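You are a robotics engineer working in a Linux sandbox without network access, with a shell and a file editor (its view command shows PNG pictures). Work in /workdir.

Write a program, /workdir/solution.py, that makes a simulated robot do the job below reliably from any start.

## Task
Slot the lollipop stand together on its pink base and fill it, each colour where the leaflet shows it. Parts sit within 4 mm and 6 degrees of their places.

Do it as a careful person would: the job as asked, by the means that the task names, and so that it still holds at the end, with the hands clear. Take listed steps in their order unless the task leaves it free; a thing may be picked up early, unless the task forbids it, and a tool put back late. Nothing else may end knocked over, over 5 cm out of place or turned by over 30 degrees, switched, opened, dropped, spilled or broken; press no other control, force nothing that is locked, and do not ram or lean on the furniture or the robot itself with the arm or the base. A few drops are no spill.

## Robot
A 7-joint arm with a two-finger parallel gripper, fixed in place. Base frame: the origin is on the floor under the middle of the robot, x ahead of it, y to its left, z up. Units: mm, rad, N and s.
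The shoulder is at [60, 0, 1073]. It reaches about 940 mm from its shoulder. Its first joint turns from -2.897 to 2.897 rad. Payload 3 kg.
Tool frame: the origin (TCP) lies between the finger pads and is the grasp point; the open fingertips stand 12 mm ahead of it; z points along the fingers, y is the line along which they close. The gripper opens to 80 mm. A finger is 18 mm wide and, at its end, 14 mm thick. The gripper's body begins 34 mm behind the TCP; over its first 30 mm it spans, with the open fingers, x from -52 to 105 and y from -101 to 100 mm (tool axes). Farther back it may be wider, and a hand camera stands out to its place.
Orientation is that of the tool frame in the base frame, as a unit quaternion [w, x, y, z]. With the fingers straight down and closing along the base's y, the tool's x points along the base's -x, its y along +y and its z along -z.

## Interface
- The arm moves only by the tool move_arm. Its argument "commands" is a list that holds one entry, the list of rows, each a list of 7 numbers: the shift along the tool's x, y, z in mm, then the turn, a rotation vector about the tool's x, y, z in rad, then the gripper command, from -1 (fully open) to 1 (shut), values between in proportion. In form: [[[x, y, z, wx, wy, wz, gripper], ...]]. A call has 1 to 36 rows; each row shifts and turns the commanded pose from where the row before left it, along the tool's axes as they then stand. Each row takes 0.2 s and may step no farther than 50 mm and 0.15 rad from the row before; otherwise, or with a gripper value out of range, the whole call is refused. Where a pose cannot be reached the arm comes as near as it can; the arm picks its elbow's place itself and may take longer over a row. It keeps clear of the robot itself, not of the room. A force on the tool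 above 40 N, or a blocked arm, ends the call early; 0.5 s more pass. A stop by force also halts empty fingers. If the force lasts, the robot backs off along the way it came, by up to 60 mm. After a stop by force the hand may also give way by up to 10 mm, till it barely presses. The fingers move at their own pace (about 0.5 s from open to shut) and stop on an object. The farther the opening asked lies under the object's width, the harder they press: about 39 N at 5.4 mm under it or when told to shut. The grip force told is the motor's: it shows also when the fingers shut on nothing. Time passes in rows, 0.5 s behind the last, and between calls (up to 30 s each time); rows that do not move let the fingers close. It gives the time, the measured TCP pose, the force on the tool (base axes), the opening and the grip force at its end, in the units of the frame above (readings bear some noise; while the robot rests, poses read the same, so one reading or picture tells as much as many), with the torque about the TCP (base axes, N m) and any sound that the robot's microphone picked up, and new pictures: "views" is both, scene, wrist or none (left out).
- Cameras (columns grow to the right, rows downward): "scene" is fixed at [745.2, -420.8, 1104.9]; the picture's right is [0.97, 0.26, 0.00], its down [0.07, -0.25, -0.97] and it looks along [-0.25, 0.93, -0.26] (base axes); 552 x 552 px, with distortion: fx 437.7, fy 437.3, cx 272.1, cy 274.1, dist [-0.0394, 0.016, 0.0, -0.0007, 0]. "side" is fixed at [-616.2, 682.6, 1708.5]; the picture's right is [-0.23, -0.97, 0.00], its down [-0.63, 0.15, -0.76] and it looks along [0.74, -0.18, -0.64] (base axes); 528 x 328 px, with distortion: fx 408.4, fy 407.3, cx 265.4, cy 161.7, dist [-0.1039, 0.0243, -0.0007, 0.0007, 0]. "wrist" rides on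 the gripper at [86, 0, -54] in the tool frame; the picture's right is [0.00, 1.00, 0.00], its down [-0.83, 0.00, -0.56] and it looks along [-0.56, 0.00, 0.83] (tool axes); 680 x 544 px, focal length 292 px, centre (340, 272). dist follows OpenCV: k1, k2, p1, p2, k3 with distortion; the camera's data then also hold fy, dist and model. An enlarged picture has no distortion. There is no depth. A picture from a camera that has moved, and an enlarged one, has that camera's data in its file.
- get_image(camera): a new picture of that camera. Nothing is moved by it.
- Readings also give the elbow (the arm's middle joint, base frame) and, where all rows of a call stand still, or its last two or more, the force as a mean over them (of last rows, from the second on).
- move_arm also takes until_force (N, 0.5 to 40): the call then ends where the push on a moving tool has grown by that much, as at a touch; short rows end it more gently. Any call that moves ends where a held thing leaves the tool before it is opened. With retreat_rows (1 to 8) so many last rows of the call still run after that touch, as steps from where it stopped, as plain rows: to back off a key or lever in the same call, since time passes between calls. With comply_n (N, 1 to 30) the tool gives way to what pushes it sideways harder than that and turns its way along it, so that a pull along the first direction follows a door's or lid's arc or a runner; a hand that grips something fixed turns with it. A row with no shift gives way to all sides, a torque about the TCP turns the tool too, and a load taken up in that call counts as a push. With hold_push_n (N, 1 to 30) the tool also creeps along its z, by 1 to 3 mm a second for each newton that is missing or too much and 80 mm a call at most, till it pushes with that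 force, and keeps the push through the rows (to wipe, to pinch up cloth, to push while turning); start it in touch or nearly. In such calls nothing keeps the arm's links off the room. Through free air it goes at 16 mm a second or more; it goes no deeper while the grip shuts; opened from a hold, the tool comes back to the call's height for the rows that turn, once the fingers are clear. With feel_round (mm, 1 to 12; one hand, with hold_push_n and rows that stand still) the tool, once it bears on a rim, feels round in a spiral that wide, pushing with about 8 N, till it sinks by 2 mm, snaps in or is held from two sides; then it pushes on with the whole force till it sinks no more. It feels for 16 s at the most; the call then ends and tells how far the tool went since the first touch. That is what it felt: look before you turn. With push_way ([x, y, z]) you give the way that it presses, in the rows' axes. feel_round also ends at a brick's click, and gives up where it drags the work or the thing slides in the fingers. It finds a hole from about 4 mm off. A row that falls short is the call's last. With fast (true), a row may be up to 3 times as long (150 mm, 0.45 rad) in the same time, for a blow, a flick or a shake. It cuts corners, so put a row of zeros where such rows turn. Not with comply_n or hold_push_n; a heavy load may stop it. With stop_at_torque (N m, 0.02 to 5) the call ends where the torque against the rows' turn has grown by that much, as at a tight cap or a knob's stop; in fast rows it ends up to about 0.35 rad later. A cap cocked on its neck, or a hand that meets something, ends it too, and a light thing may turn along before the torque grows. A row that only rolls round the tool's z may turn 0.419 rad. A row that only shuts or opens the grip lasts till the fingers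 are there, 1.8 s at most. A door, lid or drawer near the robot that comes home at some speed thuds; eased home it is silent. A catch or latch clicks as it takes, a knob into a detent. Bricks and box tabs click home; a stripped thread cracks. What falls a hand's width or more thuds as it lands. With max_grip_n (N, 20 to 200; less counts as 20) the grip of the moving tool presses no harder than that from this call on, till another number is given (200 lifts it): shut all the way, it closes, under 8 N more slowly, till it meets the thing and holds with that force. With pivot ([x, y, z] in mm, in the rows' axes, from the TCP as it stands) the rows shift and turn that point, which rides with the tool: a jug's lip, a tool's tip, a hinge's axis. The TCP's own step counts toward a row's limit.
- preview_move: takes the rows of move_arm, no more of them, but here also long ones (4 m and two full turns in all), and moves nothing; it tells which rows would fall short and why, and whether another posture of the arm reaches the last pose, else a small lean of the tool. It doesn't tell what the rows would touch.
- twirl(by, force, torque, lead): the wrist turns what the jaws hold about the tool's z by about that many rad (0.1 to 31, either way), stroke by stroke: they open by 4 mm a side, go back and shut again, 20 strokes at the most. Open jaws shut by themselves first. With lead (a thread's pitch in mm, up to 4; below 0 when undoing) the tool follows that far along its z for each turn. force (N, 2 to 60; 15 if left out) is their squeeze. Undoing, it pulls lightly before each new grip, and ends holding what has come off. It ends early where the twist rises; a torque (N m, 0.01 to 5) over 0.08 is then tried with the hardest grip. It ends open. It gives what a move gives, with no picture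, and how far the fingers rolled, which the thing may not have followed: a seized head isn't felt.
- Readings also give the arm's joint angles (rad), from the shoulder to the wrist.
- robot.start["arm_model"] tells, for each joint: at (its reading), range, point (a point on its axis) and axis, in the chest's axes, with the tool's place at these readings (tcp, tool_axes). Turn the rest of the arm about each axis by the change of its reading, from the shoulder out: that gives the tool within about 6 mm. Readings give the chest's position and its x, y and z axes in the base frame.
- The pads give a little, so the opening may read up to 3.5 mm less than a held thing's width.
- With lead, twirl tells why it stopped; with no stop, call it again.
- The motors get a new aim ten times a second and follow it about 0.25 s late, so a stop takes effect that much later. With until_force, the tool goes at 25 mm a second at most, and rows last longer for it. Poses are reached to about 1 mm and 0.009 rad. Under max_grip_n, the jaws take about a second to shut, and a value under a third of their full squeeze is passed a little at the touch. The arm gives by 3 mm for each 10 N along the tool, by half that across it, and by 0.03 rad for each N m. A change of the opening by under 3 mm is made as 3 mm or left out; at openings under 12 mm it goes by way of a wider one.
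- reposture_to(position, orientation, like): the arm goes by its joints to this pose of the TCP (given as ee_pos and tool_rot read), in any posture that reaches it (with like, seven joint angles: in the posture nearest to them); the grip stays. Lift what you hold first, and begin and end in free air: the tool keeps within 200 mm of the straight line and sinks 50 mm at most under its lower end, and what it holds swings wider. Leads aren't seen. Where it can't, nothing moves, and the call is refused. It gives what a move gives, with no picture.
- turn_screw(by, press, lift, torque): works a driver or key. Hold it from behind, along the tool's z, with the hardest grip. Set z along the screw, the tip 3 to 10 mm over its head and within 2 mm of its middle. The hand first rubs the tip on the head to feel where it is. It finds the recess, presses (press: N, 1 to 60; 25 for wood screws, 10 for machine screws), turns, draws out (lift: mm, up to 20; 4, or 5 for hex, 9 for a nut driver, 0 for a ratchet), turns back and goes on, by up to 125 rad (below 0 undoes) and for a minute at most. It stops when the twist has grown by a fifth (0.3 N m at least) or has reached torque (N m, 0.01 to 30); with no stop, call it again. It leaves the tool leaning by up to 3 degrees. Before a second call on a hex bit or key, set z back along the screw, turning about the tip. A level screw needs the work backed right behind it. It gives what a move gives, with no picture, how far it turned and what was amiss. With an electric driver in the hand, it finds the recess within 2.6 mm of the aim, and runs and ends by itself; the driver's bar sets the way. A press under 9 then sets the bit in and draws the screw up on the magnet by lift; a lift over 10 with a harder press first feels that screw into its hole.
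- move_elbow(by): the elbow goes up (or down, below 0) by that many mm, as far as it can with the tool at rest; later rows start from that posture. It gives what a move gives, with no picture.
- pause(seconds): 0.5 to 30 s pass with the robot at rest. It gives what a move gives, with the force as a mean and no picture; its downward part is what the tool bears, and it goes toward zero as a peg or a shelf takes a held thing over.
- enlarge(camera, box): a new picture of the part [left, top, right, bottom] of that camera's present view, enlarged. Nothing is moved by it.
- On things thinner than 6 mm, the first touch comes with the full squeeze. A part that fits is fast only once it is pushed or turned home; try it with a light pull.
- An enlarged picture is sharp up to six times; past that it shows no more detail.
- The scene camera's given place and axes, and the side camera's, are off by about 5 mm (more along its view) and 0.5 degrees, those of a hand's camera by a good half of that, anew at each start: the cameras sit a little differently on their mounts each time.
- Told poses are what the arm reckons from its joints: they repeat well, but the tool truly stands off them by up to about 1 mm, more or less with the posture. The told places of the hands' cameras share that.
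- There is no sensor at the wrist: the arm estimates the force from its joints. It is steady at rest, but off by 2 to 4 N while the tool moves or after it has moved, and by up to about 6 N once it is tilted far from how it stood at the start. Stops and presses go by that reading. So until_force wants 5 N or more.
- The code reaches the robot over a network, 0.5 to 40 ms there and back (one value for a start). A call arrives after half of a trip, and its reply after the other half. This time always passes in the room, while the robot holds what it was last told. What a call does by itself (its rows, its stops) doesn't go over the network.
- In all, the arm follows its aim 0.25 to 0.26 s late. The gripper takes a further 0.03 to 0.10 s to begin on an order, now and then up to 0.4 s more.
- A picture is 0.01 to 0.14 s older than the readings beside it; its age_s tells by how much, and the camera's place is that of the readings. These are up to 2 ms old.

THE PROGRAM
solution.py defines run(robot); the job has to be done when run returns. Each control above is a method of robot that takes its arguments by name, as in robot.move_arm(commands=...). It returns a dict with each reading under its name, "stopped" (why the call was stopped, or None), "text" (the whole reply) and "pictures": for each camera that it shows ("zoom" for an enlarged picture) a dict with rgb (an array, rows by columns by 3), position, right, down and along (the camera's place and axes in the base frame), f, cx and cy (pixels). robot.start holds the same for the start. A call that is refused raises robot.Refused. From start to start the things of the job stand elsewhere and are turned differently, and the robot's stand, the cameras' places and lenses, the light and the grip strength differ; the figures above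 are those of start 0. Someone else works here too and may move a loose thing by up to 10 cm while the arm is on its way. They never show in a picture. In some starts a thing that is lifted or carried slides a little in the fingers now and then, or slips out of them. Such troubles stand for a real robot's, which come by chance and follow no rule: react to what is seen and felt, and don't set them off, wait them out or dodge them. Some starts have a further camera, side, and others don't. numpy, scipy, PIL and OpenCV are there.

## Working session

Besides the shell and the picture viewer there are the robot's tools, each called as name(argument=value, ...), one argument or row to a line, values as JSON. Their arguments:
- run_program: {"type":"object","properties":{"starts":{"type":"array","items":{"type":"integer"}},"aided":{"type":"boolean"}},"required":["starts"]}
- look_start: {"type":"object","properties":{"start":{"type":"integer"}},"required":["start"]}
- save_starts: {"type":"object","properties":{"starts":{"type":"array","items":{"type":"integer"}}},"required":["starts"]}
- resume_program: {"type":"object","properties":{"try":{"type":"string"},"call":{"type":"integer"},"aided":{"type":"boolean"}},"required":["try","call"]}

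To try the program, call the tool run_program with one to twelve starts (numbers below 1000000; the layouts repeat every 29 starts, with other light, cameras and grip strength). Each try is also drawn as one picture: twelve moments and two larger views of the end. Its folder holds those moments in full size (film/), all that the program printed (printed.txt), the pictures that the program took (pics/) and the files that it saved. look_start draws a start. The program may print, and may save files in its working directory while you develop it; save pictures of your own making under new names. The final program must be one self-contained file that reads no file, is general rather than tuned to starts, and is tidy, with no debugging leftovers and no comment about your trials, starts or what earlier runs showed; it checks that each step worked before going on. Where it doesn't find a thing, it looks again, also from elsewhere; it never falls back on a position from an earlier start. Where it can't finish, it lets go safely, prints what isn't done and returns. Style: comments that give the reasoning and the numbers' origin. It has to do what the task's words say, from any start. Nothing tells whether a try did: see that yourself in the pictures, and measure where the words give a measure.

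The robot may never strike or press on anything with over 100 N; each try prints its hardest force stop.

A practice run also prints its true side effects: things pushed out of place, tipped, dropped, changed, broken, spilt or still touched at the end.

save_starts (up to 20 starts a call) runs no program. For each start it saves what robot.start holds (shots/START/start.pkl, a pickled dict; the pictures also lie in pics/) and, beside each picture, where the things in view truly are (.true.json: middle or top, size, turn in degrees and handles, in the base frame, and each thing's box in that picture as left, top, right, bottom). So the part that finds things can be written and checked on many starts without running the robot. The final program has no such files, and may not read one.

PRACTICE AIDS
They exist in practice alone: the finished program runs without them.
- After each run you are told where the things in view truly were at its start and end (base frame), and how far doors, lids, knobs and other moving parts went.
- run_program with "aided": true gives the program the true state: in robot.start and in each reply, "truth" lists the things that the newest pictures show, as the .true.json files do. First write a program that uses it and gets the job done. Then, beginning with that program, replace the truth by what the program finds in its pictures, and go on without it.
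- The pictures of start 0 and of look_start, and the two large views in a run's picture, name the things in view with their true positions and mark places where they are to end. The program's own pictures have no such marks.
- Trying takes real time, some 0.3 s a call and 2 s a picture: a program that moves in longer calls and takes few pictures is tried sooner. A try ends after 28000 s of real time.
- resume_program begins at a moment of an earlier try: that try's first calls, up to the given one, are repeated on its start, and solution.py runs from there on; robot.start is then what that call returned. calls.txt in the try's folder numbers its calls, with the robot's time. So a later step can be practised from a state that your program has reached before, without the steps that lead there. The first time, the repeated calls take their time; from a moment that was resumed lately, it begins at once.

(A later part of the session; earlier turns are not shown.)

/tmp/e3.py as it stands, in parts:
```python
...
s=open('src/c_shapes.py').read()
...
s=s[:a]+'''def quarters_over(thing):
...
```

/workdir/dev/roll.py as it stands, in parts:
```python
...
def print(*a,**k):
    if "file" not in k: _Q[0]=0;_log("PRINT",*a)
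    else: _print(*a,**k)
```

run_program(
  starts=[1001,1002,1003,1004,1005,1006,1007,1008,1009,1010,1011,1012],
)

```text
start 1001: the program ran to its end; ended at 832 s after 572 calls; force stops 0; side effects: none; picture: runs/044_start1001/film.png
truly, at the start (base frame, mm): stand base middle [551.0, 403.0, 752.0], turned -47.0 degrees; stepped side middle [372.0, 684.0, 833.0], turned -38.0 degrees; stepped side middle [462.0, 669.0, 833.0], turned 142.0 degrees; drilled rail middle [249.0, 564.0, 751.0], turned -38.0 degrees; drilled rail middle [406.0, 328.0, 751.0], turned -43.0 degrees; header card middle [376.0, 625.0, 792.0], turned -38.0 degrees; red lollipop middle [624.0, 481.0, 748.0], turned 75.0 degrees; yellow lollipop middle [553.0, 195.0, 748.0], turned -143.0 degrees; green lollipop middle [901.0, 223.0, 748.0], turned 12.0 degrees; green lollipop middle [633.0, 135.0, 748.0], turned -56.0 degrees; red lollipop middle [791.0, 346.0, 748.0], turned 84.0 degrees; yellow lollipop middle [704.0, 78.0, 748.0], turned 88.0 degrees
truly, at the end (base frame, mm): stand base middle [551.0, 403.0, 752.0], turned -47.0 degrees; stepped side middle [489.0, 470.0, 837.0], turned 43.0 degrees; stepped side middle [615.0, 336.0, 837.0], turned 43.0 degrees; drilled rail middle [556.0, 407.0, 841.0], turned 134.0 degrees; drilled rail middle [522.0, 375.0, 796.0], turned 133.0 degrees; header card middle [587.0, 437.0, 934.0], turned -47.0 degrees; red lollipop middle [486.0, 418.0, 836.0], turned 148.0 degrees; yellow lollipop middle [596.0, 370.0, 881.0], turned 111.0 degrees; green lollipop middle [562.0, 337.0, 836.0], turned 153.0 degrees; green lollipop middle [520.0, 450.0, 881.0], turned 110.0 degrees; red lollipop middle [558.0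, 410.0, 881.0], turned 116.0 degrees; yellow lollipop middle [525.0, 376.0, 836.0], turned 112.0 degrees; drilled block middle [714.0, 219.0, 754.0], turned -45.0 degrees

start 1002: the program ran to its end; ended at 804 s after 559 calls; force stops 0; side effects: none; picture: runs/044_start1002/film.png
truly, at the start (base frame, mm): stand base middle [436.0, 566.0, 752.0], turned 44.0 degrees; stepped side middle [204.0, 715.0, 833.0], turned -11.0 degrees; stepped side middle [291.0, 742.0, 833.0], turned 169.0 degrees; drilled rail middle [86.0, 620.0, 751.0], turned -49.0 degrees; drilled rail middle [306.0, 355.0, 751.0], turned -44.0 degrees; header card middle [235.0, 664.0, 792.0], turned -11.0 degrees; red lollipop middle [540.0, 401.0, 748.0], turned -58.0 degrees; yellow lollipop middle [650.0, 184.0, 748.0], turned 145.0 degrees; green lollipop middle [445.0, 283.0, 748.0], turned -137.0 degrees; green lollipop middle [435.0, 220.0, 748.0], turned -122.0 degrees; red lollipop middle [551.0, 142.0, 748.0], turned 174.0 degrees; yellow lollipop middle [719.0, 190.0, 748.0], turned 90.0 degrees; drilled block middle [573.0, 290.0, 754.0], turned -45.0 degrees
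truly, at the end (base frame, mm): stand base middle [436.0, 566.0, 752.0], turned 44.0 degrees; stepped side middle [369.0, 503.0, 837.0], turned 134.0 degrees; stepped side middle [502.0, 630.0, 837.0], turned 134.0 degrees; drilled rail middle [431.0, 571.0, 841.0], turned -136.0 degrees; drilled rail middle [464.0, 536.0, 796.0], turned -136.0 degrees; header card middle [402.0, 600.0, 934.0], turned -136.0 degrees; red lollipop middle [429.0, 573.0, 881.0], turned -175.0 degrees; yellow lollipop middle [470.0, 612.0, 881.0], turned -46.0 degrees; green lollipop middle [389.0, 535.0, 881.0], turned -159.0 degrees; green lollipop middle [503.0, 578.0, 836.0], turned -167.0 degrees; red lollipop middle [421.0, 500.0, 836.0], turned -153.0 degrees; yellow lollipop middle [463.0, 539.0, 836.0], turned -156.0 degrees; drilled block middle [573.0, 290.0, 754.0], turned -45.0 degrees; leaflet middle [812.0, 384.0, 873.0], turned -47.0 degrees
Trying again: the red lollipop had to be pushed into the open
Trying again: the red lollipop had to be pushed into the open

start 1003: the program ran to its end; ended at 804 s after 561 calls; force stops 0; side effects: none; picture: runs/044_start1003/film.png
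truly, at the start (base frame, mm): stand base middle [485.0, 461.0, 752.0], turned -43.0 degrees; stepped side middle [297.0, 739.0, 833.0], turned -69.0 degrees; stepped side middle [366.0, 680.0, 833.0], turned 111.0 degrees; drilled rail middle [153.0, 552.0, 751.0], turned -58.0 degrees; drilled rail middle [440.0, 277.0, 751.0], turned 133.0 degrees; header card middle [270.0, 686.0, 792.0], turned -69.0 degrees; red lollipop middle [601.0, 75.0, 748.0], turned 48.0 degrees; yellow lollipop middle [734.0, 288.0, 748.0], turned 118.0 degrees; green lollipop middle [571.0, 176.0, 748.0], turned -130.0 degrees; green lollipop middle [831.0, 211.0, 748.0], turned 10.0 degrees; red lollipop middle [760.0, 156.0, 748.0], turned 13.0 degrees; yellow lollipop middle [663.0, 360.0, 748.0], turned 89.0 degrees; drilled block middle [643.0, 219.0, 754.0], turned -45.0 degrees
truly, at the end (base frame, mm): stand base middle [485.0, 461.0, 752.0], turned -43.0 degrees; stepped side middle [418.0, 524.0, 837.0], turned 47.0 degrees; stepped side middle [553.0, 399.0, 837.0], turned 47.0 degrees; drilled rail middle [490.0, 466.0, 841.0], turned 137.0 degrees; drilled rail middle [458.0, 431.0, 796.0], turned -43.0 degrees; header card middle [519.0, 496.0, 934.0], turned -43.0 degrees; red lollipop middle [492.0, 469.0, 881.0], turned 95.0 degrees; yellow lollipop middle [534.0, 430.0, 881.0], turned -179.0 degrees; green lollipop middle [500.0, 395.0, 836.0], turned 164.0 degrees; green lollipop middle [452.0, 506.0, 881.0], turned 93.0 degrees; red lollipop middle [418.0, 471.0, 836.0], turned 103.0 degrees; yellow lollipop middle [460.0, 433.0, 836.0], turned 124.0 degrees; drilled block middle [643.0, 219.0, 754.0], turned -45.0 degrees; leaflet middle [846.0, 474.0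, 873.0], turned -52.0 degrees
Trying again: the green lollipop had to be pushed into the open

start 1004: the program ran to its end; ended at 644 s after 459 calls; force stops 0; side effects: none; picture: runs/044_start1004/film.png
truly, at the start (base frame, mm): stand base middle [561.0, 358.0, 752.0], turned 90.0 degrees; stepped side middle [579.0, 665.0, 833.0], turned -89.0 degrees; stepped side middle [625.0, 586.0, 833.0], turned 91.0 degrees; drilled rail middle [424.0, 629.0, 751.0], turned 86.0 degrees; drilled rail middle [423.0, 389.0, 751.0], turned -87.0 degrees; header card middle [536.0, 623.0, 792.0], turned -89.0 degrees; red lollipop middle [724.0, -67.0, 748.0], turned 140.0 degrees; yellow lollipop middle [748.0, 201.0, 748.0], turned 30.0 degrees; green lollipop middle [430.0, 2.0, 748.0], turned 5.0 degrees; green lollipop middle [396.0, 224.0, 748.0], turned -33.0 degrees; red lollipop middle [468.0, 97.0, 748.0], turned -177.0 degrees; yellow lollipop middle [491.0, 209.0, 748.0], turned -64.0 degrees; panel holder middle [580.0, 625.0, 753.0], turned -89.0 degrees
truly, at the end (base frame, mm): stand base middle [561.0, 358.0, 752.0], turned 90.0 degrees; stepped side middle [561.0, 450.0, 837.0], turned 0.0 degrees; stepped side middle [562.0, 266.0, 837.0], turned 0.0 degrees; drilled rail middle [568.0, 358.0, 841.0], turned 90.0 degrees; drilled rail middle [520.0, 358.0, 796.0], turned -90.0 degrees; header card middle [609.0, 358.0, 934.0], turned -89.0 degrees; red lollipop middle [571.0, 358.0, 881.0], turned 74.0 degrees; yellow lollipop middle [523.0, 359.0, 836.0], turned 86.0 degrees; green lollipop middle [565.0, 418.0, 881.0], turned 81.0 degrees; green lollipop middle [524.0, 303.0, 836.0], turned 160.0 degrees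; red lollipop middle [523.0, 415.0, 836.0], turned 82.0 degrees; yellow lollipop middle [572.0, 302.0, 881.0], turned 114.0 degrees; drilled block middle [560.0, 100.0, 754.0], turned -90.0 degrees

start 1005: the program ran to its end; ended at 777 s after 527 calls; force stops 0; side effects: none; picture: runs/044_start1005/film.png
truly, at the start (base frame, mm): stand base middle [434.0, 452.0, 752.0], turned -47.0 degrees; stepped side middle [257.0, 745.0, 833.0], turned -62.0 degrees; stepped side middle [333.0, 695.0, 833.0], turned 118.0 degrees; drilled rail middle [180.0, 573.0, 751.0], turned 114.0 degrees; drilled rail middle [388.0, 316.0, 751.0], turned 137.0 degrees; header card middle [236.0, 689.0, 792.0], turned -62.0 degrees; red lollipop middle [519.0, 131.0, 748.0], turned 33.0 degrees; yellow lollipop middle [750.0, 110.0, 748.0], turned -45.0 degrees; green lollipop middle [326.0, 291.0, 748.0], turned -144.0 degrees; green lollipop middle [717.0, 375.0, 748.0], turned -74.0 degrees; red lollipop middle [518.0, 338.0, 749.0], turned 153.0 degrees; yellow lollipop middle [545.0, 188.0, 748.0], turned -156.0 degrees
truly, at the end (base frame, mm): stand base middle [434.0, 453.0, 752.0], turned -47.0 degrees; stepped side middle [497.0, 386.0, 837.0], turned 43.0 degrees; stepped side middle [372.0, 521.0, 837.0], turned 43.0 degrees; drilled rail middle [439.0, 458.0, 841.0], turned 133.0 degrees; drilled rail middle [404.0, 425.0, 796.0], turned -47.0 degrees; header card middle [469.0, 486.0, 934.0], turned -47.0 degrees; red lollipop middle [440.0, 461.0, 881.0], turned 139.0 degrees; yellow lollipop middle [479.0, 420.0, 881.0], turned 148.0 degrees; green lollipop middle [403.0, 501.0, 881.0], turned 110.0 degrees; green lollipop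 middle [444.0, 387.0, 836.0], turned 168.0 degrees; red lollipop middle [368.0, 468.0, 836.0], turned -74.0 degrees; yellow lollipop middle [406.0, 428.0, 836.0], turned 143.0 degrees; drilled block middle [608.0, 255.0, 754.0], turned -45.0 degrees; leaflet middle [807.0, 549.0, 873.0], turned -38.0 degrees
Trying again: the red lollipop has slipped out
Trying again: the red lollipop had to be pushed into the open

start 1006: the program ran to its end; ended at 715 s after 515 calls; force stops 0; side effects: none; picture: runs/044_start1006/film.png
truly, at the start (base frame, mm): stand base middle [548.0, 440.0, 752.0], turned -51.0 degrees; stepped side middle [312.0, 680.0, 833.0], turned -29.0 degrees; stepped side middle [403.0, 680.0, 833.0], turned 151.0 degrees; drilled rail middle [197.0, 620.0, 751.0], turned -52.0 degrees; drilled rail middle [397.0, 377.0, 751.0], turned 139.0 degrees; header card middle [326.0, 622.0, 792.0], turned -29.0 degrees; red lollipop middle [865.0, 148.0, 748.0], turned -44.0 degrees; yellow lollipop middle [781.0, 436.0, 749.0], turned -128.0 degrees; green lollipop middle [830.0, 270.0, 748.0], turned 143.0 degrees; green lollipop middle [522.0, 225.0, 748.0], turned -167.0 degrees; red lollipop middle [691.0, 74.0, 748.0], turned -43.0 degrees; yellow lollipop middle [608.0, 158.0, 748.0], turned -87.0 degrees; panel holder middle [347.0, 661.0, 753.0], turned -29.0 degrees
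truly, at the end (base frame, mm): stand base middle [548.0, 440.0, 752.0], turned -51.0 degrees; stepped side middle [491.0, 512.0, 837.0], turned 39.0 degrees; stepped side middle [606.0, 369.0, 837.0], turned 39.0 degrees; drilled rail middle [554.0, 445.0, 841.0], turned 129.0 degrees; drilled rail middle [516.0, 415.0, 796.0], turned 129.0 degrees; header card middle [586.0, 471.0, 934.0], turned -51.0 degrees; red lollipop middle [480.0, 458.0, 836.0], turned 130.0 degrees; yellow lollipop middle [590.0, 404.0, 881.0], turned 153.0 degrees; green lollipop middle [554.0, 373.0, 836.0], turned -164.0 degrees; green lollipop middle [520.0, 491.0, 881.0], turned 97.0 degrees; red lollipop middle [556.0, 446.0, 881.0], turned 115.0 degrees; yellow lollipop middle [519.0, 417.0, 836.0], turned 117.0 degrees; drilled block middle [714.0, 219.0, 754.0], turned -45.0 degrees

start 1007: the program ran to its end; ended at 751 s after 524 calls; force stops 0; side effects: none; picture: runs/044_start1007/film.png
truly, at the start (base frame, mm): stand base middle [518.0, 457.0, 752.0], turned -31.0 degrees; stepped side middle [324.0, 719.0, 833.0], turned -63.0 degrees; stepped side middle [400.0, 669.0, 833.0], turned 117.0 degrees; drilled rail middle [220.0, 510.0, 751.0], turned -51.0 degrees; drilled rail middle [466.0, 285.0, 751.0], turned -52.0 degrees; header card middle [304.0, 664.0, 792.0], turned -63.0 degrees; red lollipop middle [746.0, 398.0, 748.0], turned 66.0 degrees; yellow lollipop middle [832.0, 304.0, 748.0], turned 31.0 degrees; green lollipop middle [755.0, 311.0, 748.0], turned 37.0 degrees; green lollipop middle [624.0, 182.0, 748.0], turned 32.0 degrees; red lollipop middle [699.0, 99.0, 748.0], turned 114.0 degrees; yellow lollipop middle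 [539.0, 130.0, 745.0], turned 120.0 degrees
truly, at the end (base frame, mm): stand base middle [518.0, 457.0, 752.0], turned -31.0 degrees; stepped side middle [439.0, 504.0, 837.0], turned 59.0 degrees; stepped side middle [597.0, 410.0, 837.0], turned 59.0 degrees; drilled rail middle [522.0, 462.0, 841.0], turned 149.0 degrees; drilled rail middle [497.0, 422.0, 796.0], turned 149.0 degrees; header card middle [543.0, 498.0, 934.0], turned 149.0 degrees; red lollipop middle [523.0, 466.0, 881.0], turned 163.0 degrees; yellow lollipop middle [572.0, 436.0, 881.0], turned 168.0 degrees; green lollipop middle [476.0, 493.0, 881.0], turned 134.0 degrees; green lollipop middle [546.0, 396.0, 836.0], turned -144.0 degrees; red lollipop middle [450.0, 453.0, 836.0], turned -174.0 degrees; yellow lollipop middle [499.0, 424.0, 836.0], turned 139.0 degrees; drilled block middle [679.0, 255.0, 754.0], turned -45.0 degrees; leaflet middle [848.0, 549.0, 873.0], turned -55.0 degrees

start 1008: the program ran to its end; ended at 1038 s after 673 calls; force stops 0; side effects: none; picture: runs/044_start1008/film.png
truly, at the start (base frame, mm): stand base middle [470.0, 387.0, 752.0], turned -43.0 degrees; stepped side middle [292.0, 638.0, 833.0], turned -49.0 degrees; stepped side middle [378.0, 607.0, 833.0], turned 131.0 degrees; drilled rail middle [176.0, 516.0, 751.0], turned 119.0 degrees; drilled rail middle [338.0, 276.0, 751.0], turned 147.0 degrees; header card middle [286.0, 579.0, 792.0], turned -49.0 degrees; red lollipop middle [735.0, 88.0, 748.0], turned -30.0 degrees; yellow lollipop middle [610.0, 52.0, 748.0], turned 91.0 degrees; green lollipop middle [477.0, 163.0, 748.0], turned -28.0 degrees; green lollipop middle [701.0, 129.0, 748.0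], turned -33.0 degrees; red lollipop middle [740.0, 193.0, 749.0], turned 135.0 degrees; yellow lollipop middle [662.0, 286.0, 748.0], turned -122.0 degrees; drilled block middle [608.0, 184.0, 754.0], turned -45.0 degrees
truly, at the end (base frame, mm): stand base middle [470.0, 387.0, 752.0], turned -43.0 degrees; stepped side middle [403.0, 450.0, 837.0], turned 47.0 degrees; stepped side middle [538.0, 325.0, 837.0], turned 47.0 degrees; drilled rail middle [475.0, 393.0, 841.0], turned -43.0 degrees; drilled rail middle [442.0, 357.0, 796.0], turned 137.0 degrees; header card middle [503.0, 423.0, 934.0], turned 137.0 degrees; red lollipop middle [477.0, 395.0, 881.0], turned 113.0 degrees; yellow lollipop middle [445.0, 359.0, 836.0], turned 112.0 degrees; green lollipop middle [436.0, 433.0, 881.0], turned 113.0 degrees; green lollipop middle [486.0, 321.0, 836.0], turned -118.0 degrees; red lollipop middle [403.0, 398.0, 836.0], turned 68.0 degrees; yellow lollipop middle [518.0, 357.0, 881.0], turned 137.0 degrees; drilled block middle [608.0, 184.0, 754.0], turned -45.0 degrees; leaflet middle [852.0, 386.0, 873.0], turned -54.0 degrees
Trying again: the green lollipop had to be pushed into the open
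Trying again: the rail is not where it was

start 1009: the program ran to its end; ended at 705 s after 512 calls; force stops 0; side effects: none; picture: runs/044_start1009/film.png
truly, at the start (base frame, mm): stand base middle [466.0, 508.0, 752.0], turned 135.0 degrees; stepped side middle [245.0, 720.0, 833.0], turned -72.0 degrees; stepped side middle [311.0, 657.0, 833.0], turned 108.0 degrees; drilled rail middle [152.0, 557.0, 751.0], turned -37.0 degrees; drilled rail middle [408.0, 265.0, 751.0], turned 133.0 degrees; header card middle [215.0, 668.0, 792.0], turned -72.0 degrees; red lollipop middle [701.0, 330.0, 748.0], turned -92.0 degrees; yellow lollipop middle [679.0, 156.0, 748.0], turned 118.0 degrees; green lollipop middle [740.0, 292.0, 748.0], turned -98.0 degrees; green lollipop middle [790.0, 187.0, 748.0], turned 176.0 degrees; red lollipop middle [661.0, 88.0, 748.0], turned -73.0 degrees; yellow lollipop middle [667.0, 244.0, 793.0], turned -45.0 degrees
truly, at the end (base frame, mm): stand base middle [466.0, 508.0, 752.0], turned 135.0 degrees; stepped side middle [401.0, 574.0, 837.0], turned 45.0 degrees; stepped side middle [531.0, 443.0, 837.0], turned 45.0 degrees; drilled rail middle [470.0, 513.0, 841.0], turned -45.0 degrees; drilled rail middle [437.0, 479.0, 796.0], turned 135.0 degrees; header card middle [500.0, 543.0, 934.0], turned -45.0 degrees; red lollipop middle [399.0, 521.0, 836.0], turned 77.0 degrees; yellow lollipop middle [439.0, 481.0, 836.0], turned -169.0 degrees; green lollipop middle [478.0, 442.0, 836.0], turned 160.0 degrees; green lollipop middle [434.0, 555.0, 881.0], turned 149.0 degrees; red lollipop middle [473.0, 515.0, 881.0], turned 138.0 degrees; yellow lollipop middle [512.0, 476.0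, 881.0], turned 0.0 degrees; drilled block middle [601.0, 268.0, 754.0], turned -45.0 degrees; leaflet middle [820.0, 466.0, 873.0], turned -53.0 degrees

start 1010: the program ran to its end; ended at 804 s after 560 calls; force stops 0; side effects: none; picture: runs/044_start1010/film.png
truly, at the start (base frame, mm): stand base middle [485.0, 342.0, 752.0], turned -47.0 degrees; stepped side middle [235.0, 619.0, 833.0], turned -47.0 degrees; stepped side middle [322.0, 591.0, 833.0], turned 133.0 degrees; drilled rail middle [159.0, 472.0, 751.0], turned -79.0 degrees; drilled rail middle [393.0, 254.0, 751.0], turned -51.0 degrees; header card middle [231.0, 560.0, 792.0], turned -47.0 degrees; red lollipop middle [505.0, 85.0, 748.0], turned -67.0 degrees; yellow lollipop middle [518.0, 121.0, 748.0], turned 125.0 degrees; green lollipop middle [726.0, 1.0, 748.0], turned -168.0 degrees; green lollipop middle [690.0, 310.0, 748.0], turned 58.0 degrees; red lollipop middle [570.0, 56.0, 748.0], turned 75.0 degrees; yellow lollipop middle [401.0, 121.0, 745.0], turned 92.0 degrees; panel holder middle [263.0, 590.0, 753.0], turned -47.0 degrees
truly, at the end (base frame, mm): stand base middle [485.0, 342.0, 752.0], turned -47.0 degrees; stepped side middle [424.0, 410.0, 837.0], turned 43.0 degrees; stepped side middle [548.0, 275.0, 837.0], turned 43.0 degrees; drilled rail middle [491.0, 347.0, 841.0], turned 133.0 degrees; drilled rail middle [455.0, 315.0, 796.0], turned 133.0 degrees; header card middle [522.0, 375.0, 934.0], turned 133.0 degrees; red lollipop middle [493.0, 349.0, 881.0], turned 142.0 degrees; yellow lollipop middle [458.0, 316.0, 836.0], turned 81.0 degrees; green lollipop middle [496.0, 275.0, 836.0], turned 178.0 degrees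; green lollipop middle [455.0, 390.0, 881.0], turned 102.0 degrees; red lollipop middle [419.0, 358.0, 836.0], turned 57.0 degrees; yellow lollipop middle [532.0, 307.0, 881.0], turned 140.0 degrees; drilled block middle [643.0, 148.0, 754.0], turned -45.0 degrees; leaflet middle [824.0, 449.0, 873.0], turned -32.0 degrees

start 1011: the program ran to its end; ended at 798 s after 550 calls; force stops 0; side effects: none; picture: runs/044_start1011/film.png
truly, at the start (base frame, mm): stand base middle [454.0, 433.0, 752.0], turned -46.0 degrees; stepped side middle [296.0, 722.0, 833.0], turned -47.0 degrees; stepped side middle [382.0, 694.0, 833.0], turned 133.0 degrees; drilled rail middle [197.0, 622.0, 751.0], turned -29.0 degrees; drilled rail middle [463.0, 188.0, 751.0], turned -52.0 degrees; header card middle [291.0, 662.0, 792.0], turned -47.0 degrees; red lollipop middle [654.0, 52.0, 748.0], turned 73.0 degrees; yellow lollipop middle [519.0, 259.0, 748.0], turned 163.0 degrees; green lollipop middle [195.0, 433.0, 748.0], turned 72.0 degrees; green lollipop middle [592.0, 506.0, 748.0], turned -129.0 degrees; red lollipop middle [670.0, 423.0, 748.0], turned 73.0 degrees; yellow lollipop middle [802.0, 266.0, 748.0], turned -61.0 degrees; drilled block middle [643.0, 219.0, 754.0], turned -45.0 degrees
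truly, at the end (base frame, mm): stand base middle [454.0, 433.0, 752.0], turned -46.0 degrees; stepped side middle [390.0, 500.0, 837.0], turned 44.0 degrees; stepped side middle [518.0, 367.0, 837.0], turned 44.0 degrees; drilled rail middle [459.0, 438.0, 841.0], turned 134.0 degrees; drilled rail middle [425.0, 405.0, 796.0], turned -46.0 degrees; header card middle [489.0, 467.0, 934.0], turned -46.0 degrees; red lollipop middle [388.0, 447.0, 836.0], turned 106.0 degrees; yellow lollipop middle [500.0, 400.0, 881.0], turned 134.0 degrees; green lollipop middle [423.0, 480.0, 881.0], turned 158.0 degrees; green lollipop middle [465.0, 367.0, 836.0], turned -178.0 degrees; red lollipop middle [462.0, 440.0, 881.0], turned 116.0 degrees; yellow lollipop middle [426.0, 407.0, 836.0], turned 91.0 degrees; drilled block middle [643.0, 219.0, 754.0], turned -45.0 degrees

start 1012: the program ran to its end; ended at 765 s after 539 calls; force stops 0; side effects: none; picture: runs/044_start1012/film.png
truly, at the start (base frame, mm): stand base middle [443.0, 523.0, 752.0], turned -147.0 degrees; stepped side middle [241.0, 735.0, 833.0], turned -65.0 degrees; stepped side middle [314.0, 681.0, 833.0], turned 115.0 degrees; drilled rail middle [114.0, 568.0, 751.0], turned 119.0 degrees; drilled rail middle [321.0, 388.0, 751.0], turned -47.0 degrees; header card middle [218.0, 681.0, 792.0], turned -65.0 degrees; red lollipop middle [454.0, 174.0, 748.0], turned -10.0 degrees; yellow lollipop middle [325.0, 278.0, 749.0], turned -37.0 degrees; green lollipop middle [544.0, 55.0, 748.0], turned 165.0 degrees; green lollipop middle [567.0, 436.0, 748.0], turned -42.0 degrees; red lollipop middle [694.0, 317.0, 748.0], turned 13.0 degrees; yellow lollipop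 middle [733.0, 143.0, 748.0], turned -163.0 degrees
truly, at the end (base frame, mm): stand base middle [443.0, 523.0, 752.0], turned -147.0 degrees; stepped side middle [366.0, 474.0, 837.0], turned 123.0 degrees; stepped side middle [520.0, 575.0, 837.0], turned 123.0 degrees; drilled rail middle [466.0, 490.0, 796.0], turned 33.0 degrees; drilled rail middle [439.0, 530.0, 841.0], turned -147.0 degrees; header card middle [416.0, 564.0, 934.0], turned -147.0 degrees; red lollipop middle [439.0, 533.0, 881.0], turned 175.0 degrees; yellow lollipop middle [484.0, 563.0, 881.0], turned -68.0 degrees; green lollipop middle [512.0, 523.0, 836.0], turned -157.0 degrees; green lollipop middle [391.0, 501.0, 881.0], turned 178.0 degrees; red lollipop middle [417.0, 462.0, 836.0], turned -166.0 degrees; yellow lollipop middle [464.0, 493.0, 836.0], turned 48.0 degrees; leaflet middle [821.0, 428.0, 873.0], turned -40.0 degrees; drilled block middle [573.0, 219.0, 754.0], turned -45.0 degrees
Trying again: the yellow lollipop has slipped out
```

```bash
cd /workdir && ls runs/044_start1001 runs/044_start1001/film && cat runs/044_start1002/printed.txt | head; grep -rl "truly" runs/044_start1001 | head; cat summ.sh
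```

```text
runs/044_start1001:
calls.txt
film
film.png
pics
printed.txt
solution.py

runs/044_start1001/film:
00_0s.png
01_20s.png
02_86s.png
03_116s.png
04_144s.png
05_206s.png
06_256s.png
07_358s.png
08_442s.png
09_548s.png
10_752s.png
11_832s.png
Trying again: the red lollipop had to be pushed into the open
Trying again: the red lollipop had to be pushed into the open
#!/bin/sh
# summary of a run number
for d in /workdir/runs/$1_start*; do echo "== $(basename $d) lays $(grep -c ' LAY ' $d/log.txt) straight $(grep -c STRAIGHTEN $d/log.txt) touch $(grep -c TOUCHUP $d/log.txt) push $(grep -c PUSH $d/log.txt) xl $(grep -E ' hover -?[12]' $d/log.txt | wc -l) surveys $(grep -c ' found ' $d/log.txt) $(grep ' END' $d/log.txt | sed "s/.*END//;s/[(',]//g;s/)/,/g")"; done
```

View /workdir/runs/044_start1004/film.png

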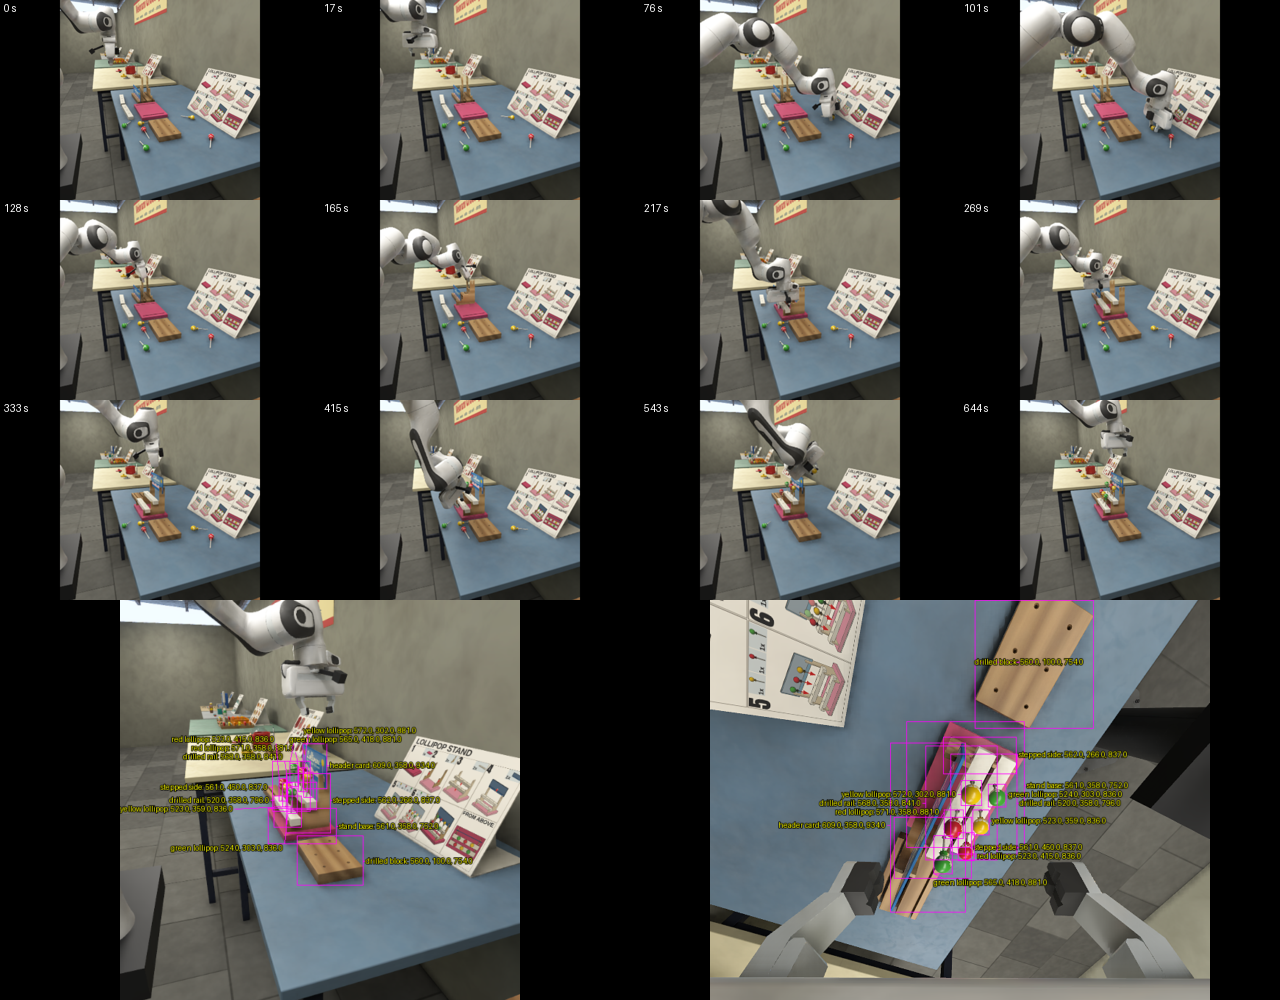

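```bash
cd /workdir && mkdir -p ends && cat > ends/044.txt <<'EOF'
1001 B 551 403 -47 S 489 470 837 S 615 336 837 L 556 407 841 L 522 375 796 C 587 437 934 r 486 418 836 y 596 370 881 g 562 337 836 g 520 450 881 r 558 410 881 y 525 376 836
1002 B 436 566 44 S 369 503 837 S 502 630 837 L 431 571 841 L 464 536 796 C 402 600 934 r 429 573 881 y 470 612 881 g 389 535 881 g 503 578 836 r 421 500 836 y 463 539 836
1003 B 485 461 -43 S 418 524 837 S 553 399 837 L 490 466 841 L 458 431 796 C 519 496 934 r 492 469 881 y 534 430 881 g 500 395 836 g 452 506 881 r 418 471 836 y 460 433 836
1004 B 561 358 90 S 561 450 837 S 562 266 837 L 568 358 841 L 520 358 796 C 609 358 934 r 571 358 881 y 523 359 836 g 565 418 881 g 524 303 836 r 523 415 836 y 572 302 881
1005 B 434 453 -47 S 497 386 837 S 372 521 837 L 439 458 841 L 404 425 796 C 469 486 934 r 440 461 881 y 479 420 881 g 403 501 881 g 444 387 836 r 368 468 836 y 406 428 836
1006 B 548 440 -51 S 491 512 837 S 606 369 837 L 554 445 841 L 516 415 796 C 586 471 934 r 480 458 836 y 590 404 881 g 554 373 836 g 520 491 881 r 556 446 881 y 519 417 836
1007 B 518 457 -31 S 439 504 837 S 597 410 837 L 522 462 841 L 497 422 796 C 543 498 934 r 523 466 881 y 572 436 881 g 476 493 881 g 546 396 836 r 450 453 836 y 499 424 836
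1008 B 470 387 -43 S 403 450 837 S 538 325 837 L 475 393 841 L 442 357 796 C 503 423 934 r 477 395 881 y 445 359 836 g 436 433 881 g 486 321 836 r 403 398 836 y 518 357 881
1009 B 466 508 135 S 401 574 837 S 531 443 837 L 470 513 841 L 437 479 796 C 500 543 934 r 399 521 836 y 439 481 836 g 478 442 836 g 434 555 881 r 473 515 881 y 512 476 881
1010 B 485 342 -47 S 424 410 837 S 548 275 837 L 491 347 841 L 455 315 796 C 522 375 934 r 493 349 881 y 458 316 836 g 496 275 836 g 455 390 881 r 419 358 836 y 532 307 881
1011 B 454 433 -46 S 390 500 837 S 518 367 837 L 459 438 841 L 425 405 796 C 489 467 934 r 388 447 836 y 500 400 881 g 423 480 881 g 465 367 836 r 462 440 881 y 426 407 836
1012 B 443 523 -147 S 366 474 837 S 520 575 837 L 466 490 796 L 439 530 841 C 416 564 934 r 439 533 881 y 484 563 881 g 512 523 836 g 391 501 881 r 417 462 836 y 464 493 836
EOF
cat > dev/ends.py <<'EOF'
import sys, numpy as np
for line in open(sys.argv[1]):
    t=line.split(); s=t[0]; it=[(t[i],np.array(t[i+1:i+4],float)) for i in range(1,len(t),4)]
    b=it[0][1]; a=np.radians(b[2]); R=np.array([[np.cos(a),np.sin(a)],[-np.sin(a),np.cos(a)]])
    card=[p for k,p in it if k=='C'][0]
    if (R@(card[:2]-b[:2]))[1]<0: R=-R
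    loc=lambda p:R@(p[:2]-b[:2])
    out=[]; rails={}
    for k,p in it[1:]:
        q=loc(p)
        if k=='S': d=np.r_[q-[np.sign(q[0])*92,0],p[2]-837]
        elif k=='L': d=np.r_[q-[0,6 if p[2]>820 else -42],p[2]-(841 if p[2]>820 else 796)]; rails[p[2]>820]=q
        elif k=='C': d=np.r_[q-[0,48],p[2]-934]
        else: continue
        out.append(np.linalg.norm(d))
    rows={True:[],False:[]}
    for k,p in it:
        if k in 'ryg':
            back=p[2]>860; q=loc(p)-rails[back]; x=56*round(q[0]/56); rows[back].append((x,k,q-[x,0],p[2]-(881 if back else 836)))
    print(s,'frame max %.1f'%max(out),' | '.join(' '.join('%s(%+.1f,%+.1f)%s'%(k,*d,'!' if np.abs(d).min()>2 or abs(dz)>1 else '') for x,k,d,dz in sorted(rows[b_],key=lambda r:r[0])) for b_ in (True,False)))
EOF
python3 dev/ends.py ends/044.txt; ls runs/044_start1004/pics | tail -12; tail -12 runs/044_start1004/calls.txt | cut -c1-150
```

```text
1001 frame max 1.8 g(-0.0,+3.0) r(-0.8,+3.5) y(-1.7,+4.0) | r(-0.0,+3.0) y(+1.3,+2.9) g(-0.9,+3.3)
1002 frame max 1.2 g(+0.8,+3.3) r(-0.0,+2.8) y(+0.5,+2.4) | r(+0.1,+4.0) y(+1.4,+2.9) g(+1.2,+3.1)
1003 frame max 1.8 g(+0.9,+3.3) r(-0.6,+3.6) y(+0.7,+3.7) | r(-0.5,+2.0) y(+0.1,+2.8) g(-0.7,+2.3)
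1004 frame max 1.0 g(-4.0,-3.0)! r(-0.0,+3.0) y(+0.0,+4.0) | r(-1.0,+3.0) y(-1.0,+3.0) g(-1.0,+4.0)
1005 frame max 1.1 g(-0.0,+3.0) r(-1.5,+2.8) y(-0.9,+3.3) | r(-0.0,+3.0) y(-0.8,+3.5) g(-0.9,+3.3)
1006 frame max 1.8 g(-1.1,+2.5) r(+0.5,+2.2) y(-1.5,+2.2) | r(-0.1,-0.9) y(+0.3,+3.6) g(+0.6,+3.1)
1007 frame max 1.2 g(+0.6,+2.9) r(-1.2,+3.9) y(+0.2,+3.5) | r(-0.3,+2.4) y(+0.7,+2.7) g(-0.6,+3.0)
1008 frame max 1.9 g(+0.2,+2.7) r(+0.1,+2.8) y(+0.0,+3.0) | r(-0.5,+3.4) y(+0.8,+3.5) g(+0.7,+3.7)
1009 frame max 1.1 g(+0.8,+4.2) r(+0.7,+3.5) y(-0.1,+3.5) | r(-0.6,+2.8) y(-0.0,+2.8) g(-0.8,+2.8)
1010 frame max 1.9 g(-0.0,+3.0) r(-0.1,+2.8) y(+1.2,+2.7) | r(-0.0,+3.0) y(+1.3,+2.9) g(+1.2,+2.7)
1011 frame max 1.7 g(+0.8,+3.3) r(+0.6,+3.5) y(-0.2,+3.1) | r(+0.1,+2.6) y(-0.7,+2.1) g(-0.9,+2.4)
1012 frame max 2.2 g(-0.1,+1.8) r(+1.6,+2.5) y(-0.3,+3.2) | r(-0.3,+3.2) y(-0.0,+3.6) g(+0.6,+2.6)
484_zoom.json
484_zoom.png
485_zoom.json
485_zoom.png
490_wrist.json
490_wrist.png
497_wrist.json
497_wrist.png
501_wrist.json
501_wrist.png
504_wrist.json
504_wrist.png
448 626.8 s move_arm
449 628.3 s move_arm
450 630.3 s move_arm
451 632.2 s move_arm
452 634.1 s move_arm
453 634.2 s get_image
454 636.6 s move_arm
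455 638.9 s move_arm
456 638.9 s get_image
457 641.3 s move_arm
458 643.7 s move_arm
459 643.7 s get_image
```

```bash
cd /workdir && cat tools.py; cat dev/overlay.py; cat runs/044_start1004/pics/504_wrist.json | head -c 900
```

```text
import pickle,json,glob,numpy as np
def truth(s):
    th={}
    for f in sorted(glob.glob(f'/workdir/shots/{s}/pics/*.true.json')):
        for t in json.load(open(f))['things']:
            th[(t['name'],tuple(t.get('centre',t.get('top',[]))))]=t
    return [t for k,t in sorted(th.items())]
def start(s):
    return pickle.load(open(f'/workdir/shots/{s}/start.pkl','rb'))
def montage(files,out,cols=3,scale=1.0):
    import cv2
    ims=[cv2.imread(f) if isinstance(f,str) else f for f in files]
    ims=[cv2.resize(i,None,fx=scale,fy=scale,interpolation=cv2.INTER_AREA if scale<1 else cv2.INTER_CUBIC) if scale!=1 else i for i in ims]
    h=max(i.shape[0] for i in ims);w=max(i.shape[1] for i in ims)
    cols=min(cols,len(ims))
    W=np.zeros((h*((len(ims)+cols-1)//cols),w*cols,3),np.uint8)
    for k,i in enumerate(ims): W[(k//cols)*h:(k//cols)*h+i.shape[0],(k%cols)*w:(k%cols)*w+i.shape[1]]=i
    cv2.imwrite(out,W)
def proj(P,X):
    d=np.asarray(X,float)-P['position'];z=d@P['along']
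    return np.stack([P['cx']+P['f']*(d@P['right'])/z,P['cy']+P['f']*(d@P['down'])/z],-1)
def rectify(P,o,a,b,ra,rb,k,grid=10):
    import cv2
    A,B=np.meshgrid(np.arange(ra[0],ra[1],1/k),np.arange(rb[1],rb[0],-1/k))
    uv=(proj(P,o+A[...,None]*a+B[...,None]*b)-.5).astype(np.float32)
    im=cv2.remap(P['rgb'][...,::-1].copy(),uv[...,0],uv[...,1],cv2.INTER_CUBIC)
    if grid:
        ov=im.copy()
        for x in range(int(np.ceil(ra[0]/grid))*grid,int(ra[1]),grid):
            u=int(round((x-ra[0])*k));cv2.line(ov,(u,0),(u,im.shape[0]),(255,0,0),1)
            if x%(2*grid)==0:
                for t in(im,ov):cv2.putText(t,str(x),(u-8,10),0,.35,(0,255,255),1)
        for y in range(int(np.ceil(rb[0]/grid))*grid,int(rb[1]),grid):
            v=int(round((rb[1]-y)*k));cv2.line(ov,(0,v),(im.shape[1],v),(255,0,0),1)
            if y%(2*grid)==0:
                for t in(im,ov):cv2.putText(t,str(y),(0,v+3),0,.35,(0,255,255),1)
        im=cv2.addWeighted(im,.75,ov,.25,0)
    return im
def ld(f): return pickle.load(open(f,'rb'))
def src(parts='abcde'):
    return ''.join(open(f).read() for f in sorted(glob.glob('/workdir/src/*.py')) if f.split('/')[-1][0] in parts)
def load(parts='abcdefghij'):
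    import importlib,sys
    open('/tmp/sol_mod.py','w').write(src(parts));sys.path.insert(0,'/tmp');return importlib.import_module('sol_mod')
def overlay(M,view,things,scale=1):
    import cv2
    im=cv2.resize(np.ascontiguousarray(view.raw[...,::-1]),None,fx=scale,fy=scale,interpolation=cv2.INTER_CUBIC)
    for t in things:
        s=M.Sighting(view,t.shape,t.pose,M.boxes_of(things,[t]))
        for p,o in zip(s.pixels,s.on_outline): cv2.circle(im,tuple(np.int32(((p+.5)*scale-.5)*16)),14,(0,0,0) if o else (255,0,255),-1,cv2.LINE_AA,4)
    return im
def run_dir(s): return sorted(glob.glob(f'/workdir/runs/*_start{s}'))[-1] if '_' not in str(s) else f'/workdir/runs/{s}'
def logged(M,s,n):
    import cv2
    D=ld(f'{run_dir(s)}/v{n:03d}.pkl');cam=M.Camera();cam.gains,cam.offset=D['gains'],D['offset']
    v=M.View(dict(D['pic'],rgb=cv2.imdecode(D['png'],1)),cam,M.moved(D['tool'],[M.PALM]+M.finger_boxes(D['opening'])))
    sh={x.name:x for x in [M.BASE,M.SIDE,M.RAIL,M.CARD,M.HOLDER,M.BLOCK,M.LEAFLET,*M.LOLLIPOPS.values()]}
    th=[M.Thing(sh[a],p) for a,p,h in D['things']];D['held']=next((t for t,x in zip(th,D['things']) if x[2]),None)
    return v,th,D
def job_from(M,s,n):
    v,th,D=logged(M,s,n)
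    class R: start=globals()['start'](0);Refused=Exception
    j=M.Job(R);j.scene.things=th;j.scene.table_height=D['h'];j.scene.table_outline=D['outline']
    j.arm.posture=D['posture'];j.arm.tool=j.arm.aim=D['tool'];j.arm.camera=v.camera;j.arm.opening=D['opening']
    j.stand=M.Stand(j.base,(['green','red','yellow'],['red','yellow','green']))
    for p in j.stand.places:
        for t in j.scene.all(p.shape):
            if M.norm(t.middle-M.Thing(p.shape,j.stand.due(p)).middle)<10 and t is not D['held']: p.thing=t
    if D['held']: j.held=D['held'];j.hold=M.inv(D['tool'])@j.held.pose
    return j,v,D
def lib_job(M,s):
    D=ld('/workdir/dev/scenes.pkl')[s]
    class R: start=globals()['start'](0);Refused=Exception
    sh={x.name:x for x in [M.BASE,M.SIDE,M.RAIL,M.CARD,M.HOLDER,M.BLOCK,M.LEAFLET,*M.LOLLIPOPS.values()]}
    j=M.Job(R);j.scene.things=[M.Thing(sh[a],p) for a,p in D['things']];j.scene.table_height=D['h'];j.scene.table_outline=D['outline']
    j.stand=M.Stand(j.base,(['green','red','yellow'],['red','yellow','green']));return j


# ======== DEV OVERLAY ========
import pickle,time,traceback
np.set_printoptions(precision=1,suppress=True,linewidth=220)
_L=open('log.txt','w');_J=[None];_N=[0];_TR=[[]];_T=[0];_C=[0]
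def _log(*a): print('%5.0f c%-3d'%(_T[0],_C[0]),*a,file=_L,flush=True)
def _wrap(cls,name,before=None,after=None):
    f=getattr(cls,name)
    def g(self,*a,**k):
        if before: before(self,*a,**k)
        r=f(self,*a,**k)
        if after: after(self,r,*a,**k)
        return r
    setattr(cls,name,g)
class _Rob:
    def __init__(s,r): s.r=r;s.start=r.start;s.Refused=r.Refused
    def __getattr__(s,n):
        def g(**k):
            _C[0]+=1
            try: r=getattr(s.r,n)(**k)
            except s.Refused as e: _log('REFUSED',n,e);raise
            _T[0]=r.get('time_s',_T[0])
            if r.get('truth') and r.get('pictures'): _TR[0]=r['truth']
            ex={a:b for a,b in r.items() if a not in('stopped','text','time_s','ee_pos','tool_rot','force','ft_torque','opening','grip_force','joint angles','elbow','chest position','chest axes','pictures','truth','age_s') and 'mean' not in a and 'joints allow' not in a and a not in('taken','stops so far') and not a.startswith('stopped') and 'times; it' not in a}
            if r.get('stopped') or ex: _log('   !',n,(r.get('stopped') or '').replace('the force on the tool changed by as much as was asked','TOUCH').split('; the commanded')[0][:150],ex,r.get('force'),r.get('opening'))
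            return r
        return g
_CEN={'base':[0,0,12],'side':[0,0,87.5],'rail':[0,0,11],'card':[0,0,46],'panel holder':[0,0,13],'drilled block':[0,0,14],'leaflet':[0,96,133]}
def _err(t):
    c=carry(t.pose,_CEN.get(t.shape.name,[0,0,-31.8]))
    e=[(c-x['centre'],x['tilt']) for x in _TR[0] if t.shape.name in x['name']]
    return min(e,key=lambda v:norm(v[0])) if e else ''
def _saw(self,v,pic):
    j=_J[0];_N[0]+=1;v.n=_N[0]
    pickle.dump(dict(pic={k:x for k,x in pic.items() if k!='rgb'},png=cv2.imencode('.png',pic['rgb'])[1],tool=self.tool,opening=self.opening,posture=self.posture,gains=self.camera.gains,offset=self.camera.offset,
      things=[(t.shape.name,t.pose,t is j.held) for t in j.scene.things],h=j.scene.table_height,outline=j.scene.table_outline,truth=_TR[0]),open('v%03d.pkl'%v.n,'wb'))
_wrap(Arm,'view_of',after=_saw)
_wrap(Arm,'read',lambda s,r:setattr(s,'force',np.array(r['force'])))
_ft=fit_things;_Q=[0]
def fit_things(things,views,*a,**k):
    f=_ft(things,views,*a,**k)
    if not _Q[0]: _log('    fit',things[0].shape.name[:6],len(things),'v',[v.n for v in views],'sup %.2f col %.2f n %d'%(f.support,f.colour,f.samples),'d',Thing(things[0].shape,f.pose).middle-things[0].middle,turn_of(f.pose@inv(things[0].pose))/DEG,'err',*_err(Thing(things[0].shape,f.pose)))
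    return f
def _q(v):
    def g(*a,**k): _Q[0]=v
    return g
def _fm(s,r,v): _Q[0]=0;_log('found',len(s.things),'missing',s.missing(),'cpu %.0f'%time.process_time())
_wrap(Scene,'find_missing',_q(1),_fm)
_wrap(Job,'survey',after=lambda s,r:_log('gains',s.arm.camera.gains*10,'cam',s.arm.camera.offset[:3,3],'table %.1f'%s.scene.table_height,[p.name[0] for p in s.stand.places[5:]]))
_wrap(Job,'take',lambda s,t,p:_log('TAKE',t.shape.name,t.pose[:3,3],'cost %.1f gap %d rise %d'%(p.cost,p.gap,p.rise),'z',p.tool[:3,2]*10,'cpu %.0f'%time.process_time()))
_wrap(Job,'seat',lambda s,p:_log('SEAT',p.name))
_wrap(Job,'release',lambda s,*a:_log('RELEASE',s.arm.force))
_wrap(Job,'lay_elsewhere',lambda s,t,*a:_log('LAY',t.shape.name),lambda s,r,*a:_log('laid',r))
_wrap(Job,'straighten_side',lambda s,p:_log('STRAIGHTEN',p.name))
_wrap(Job,'straighten_lollipop',lambda s,p:_log('TOUCHUP',p.name,s.stand.lean(p),_err(p.thing)[1:]),lambda s,r,p:_log('TOUCHED',s.stand.lean(p),_err(p.thing)[1:]))
_wrap(Planner,'pushing',after=lambda s,r,t:_log('PUSH',t.shape.name,t.pose[:3,3],'cost %.1f'%r[0].cost,r[1]))
_wrap(Job,'look_again',lambda s,*a:_log('LOOK AGAIN'))
_wrap(Job,'hover',after=lambda s,g,p,h:_log('  hover',h,*(s.misfit(s.goal_of(p))@s.base.pose[:3,:3]),'F',s.arm.force))
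_wrap(Job,'lower',after=lambda s,r,p,*a:_log('  lower',*(s.misfit(s.goal_of(p))@s.base.pose[:3,:3]),'F',s.arm.force@s.base.pose[:3,:3]))
def _sf(s,f,views,sc):
    _log('    stand v',[v.n for v in views],'share %.2f n %d'%(_LF[0].share,_LF[0].samples),'d',(s.base.pose-s.rest)[:3,3]@s.rest[:3,:3],*[f"{p.name[0]}{(p.thing.middle-Thing(p.shape,s.due(p)).middle)@s.rest[:3,:3]}t{(_err(p.thing) or '??')[1]}" for p in s.places[:4] if p.thing])
_LF=[None];_wrap(Fit,'__init__',after=lambda s,*a:_LF.__setitem__(0,s))
_wrap(Stand,'fit',after=_sf)
_wrap(Arm,'reposture',lambda s,q:np.abs(s.posture-q).max()>.7 and _log('   repost',(s.posture-q)*10,q*10))
_H=[None]
def _fh0(s,v,**k): _Q[0]=1;_H[0]=(s.hold,time.process_time());_FL.clear()
def _fh1(s,r,v,**k):
    _Q[0]=0;f=next((f for f in _FL if f.pose is s.held.pose),_FL[0])
    if not r: _log('    HELD NOT SEEN')
    _log('    held',s.held.shape.name[:6],'v',_N[0],'sup %.2f first %.2f/%d'%(f.support,_FL[0].support,len(_FL)),'slid',(s.hold@inv(_H[0][0]))[:3,3],turn_of(s.hold@inv(_H[0][0]))/DEG,'err',*_err(s.held),'op',s.arm.opening)
_FL=[];_wrap(Fit,'__init__',after=lambda s,*a:_FL.append(s))
_wrap(Job,'fit_held',_fh0,_fh1)
_wrap(Stand,'sits',after=lambda s,r,p,*a:r or _log('  NOT SITTING',p.name))
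_wrap(Job,'inspect',lambda s:_log('INSPECT'))
_print=print
def print(*a,**k):
    if 'file' not in k: _Q[0]=0;_log('PRINT',*a)
    _print(*a,**k)
_wrap(Job,'__init__',after=lambda s,*a:_J.__setitem__(0,s))
_run=run
def run(robot):
    try: _run(_Rob(robot))
    except Exception as e: _log(traceback.format_exc());print('CRASH',repr(e)[:200])
    finally:
        _log('END',[(t['name'].split()[0][:3],t['tilt']) for t in _TR[0] if t.get('centre',[0,0,0])[2]>790 and any(k in t['name'] for k in('lolli','rail','side','header'))])
        print('t',_T[0],'calls',_C[0],'pics',_N[0],'cpu %.0f'%time.process_time())
{"position": [628.4, 216.4, 1173.5], "right": [-0.9031, -0.4293, 0.0006], "down": [-0.3957, 0.8331, 0.3865], "along": [-0.1665, 0.3488, -0.9223], "f": 291.7, "cx": 340.0, "cy": 272.0, "age_s": 0.03}
```

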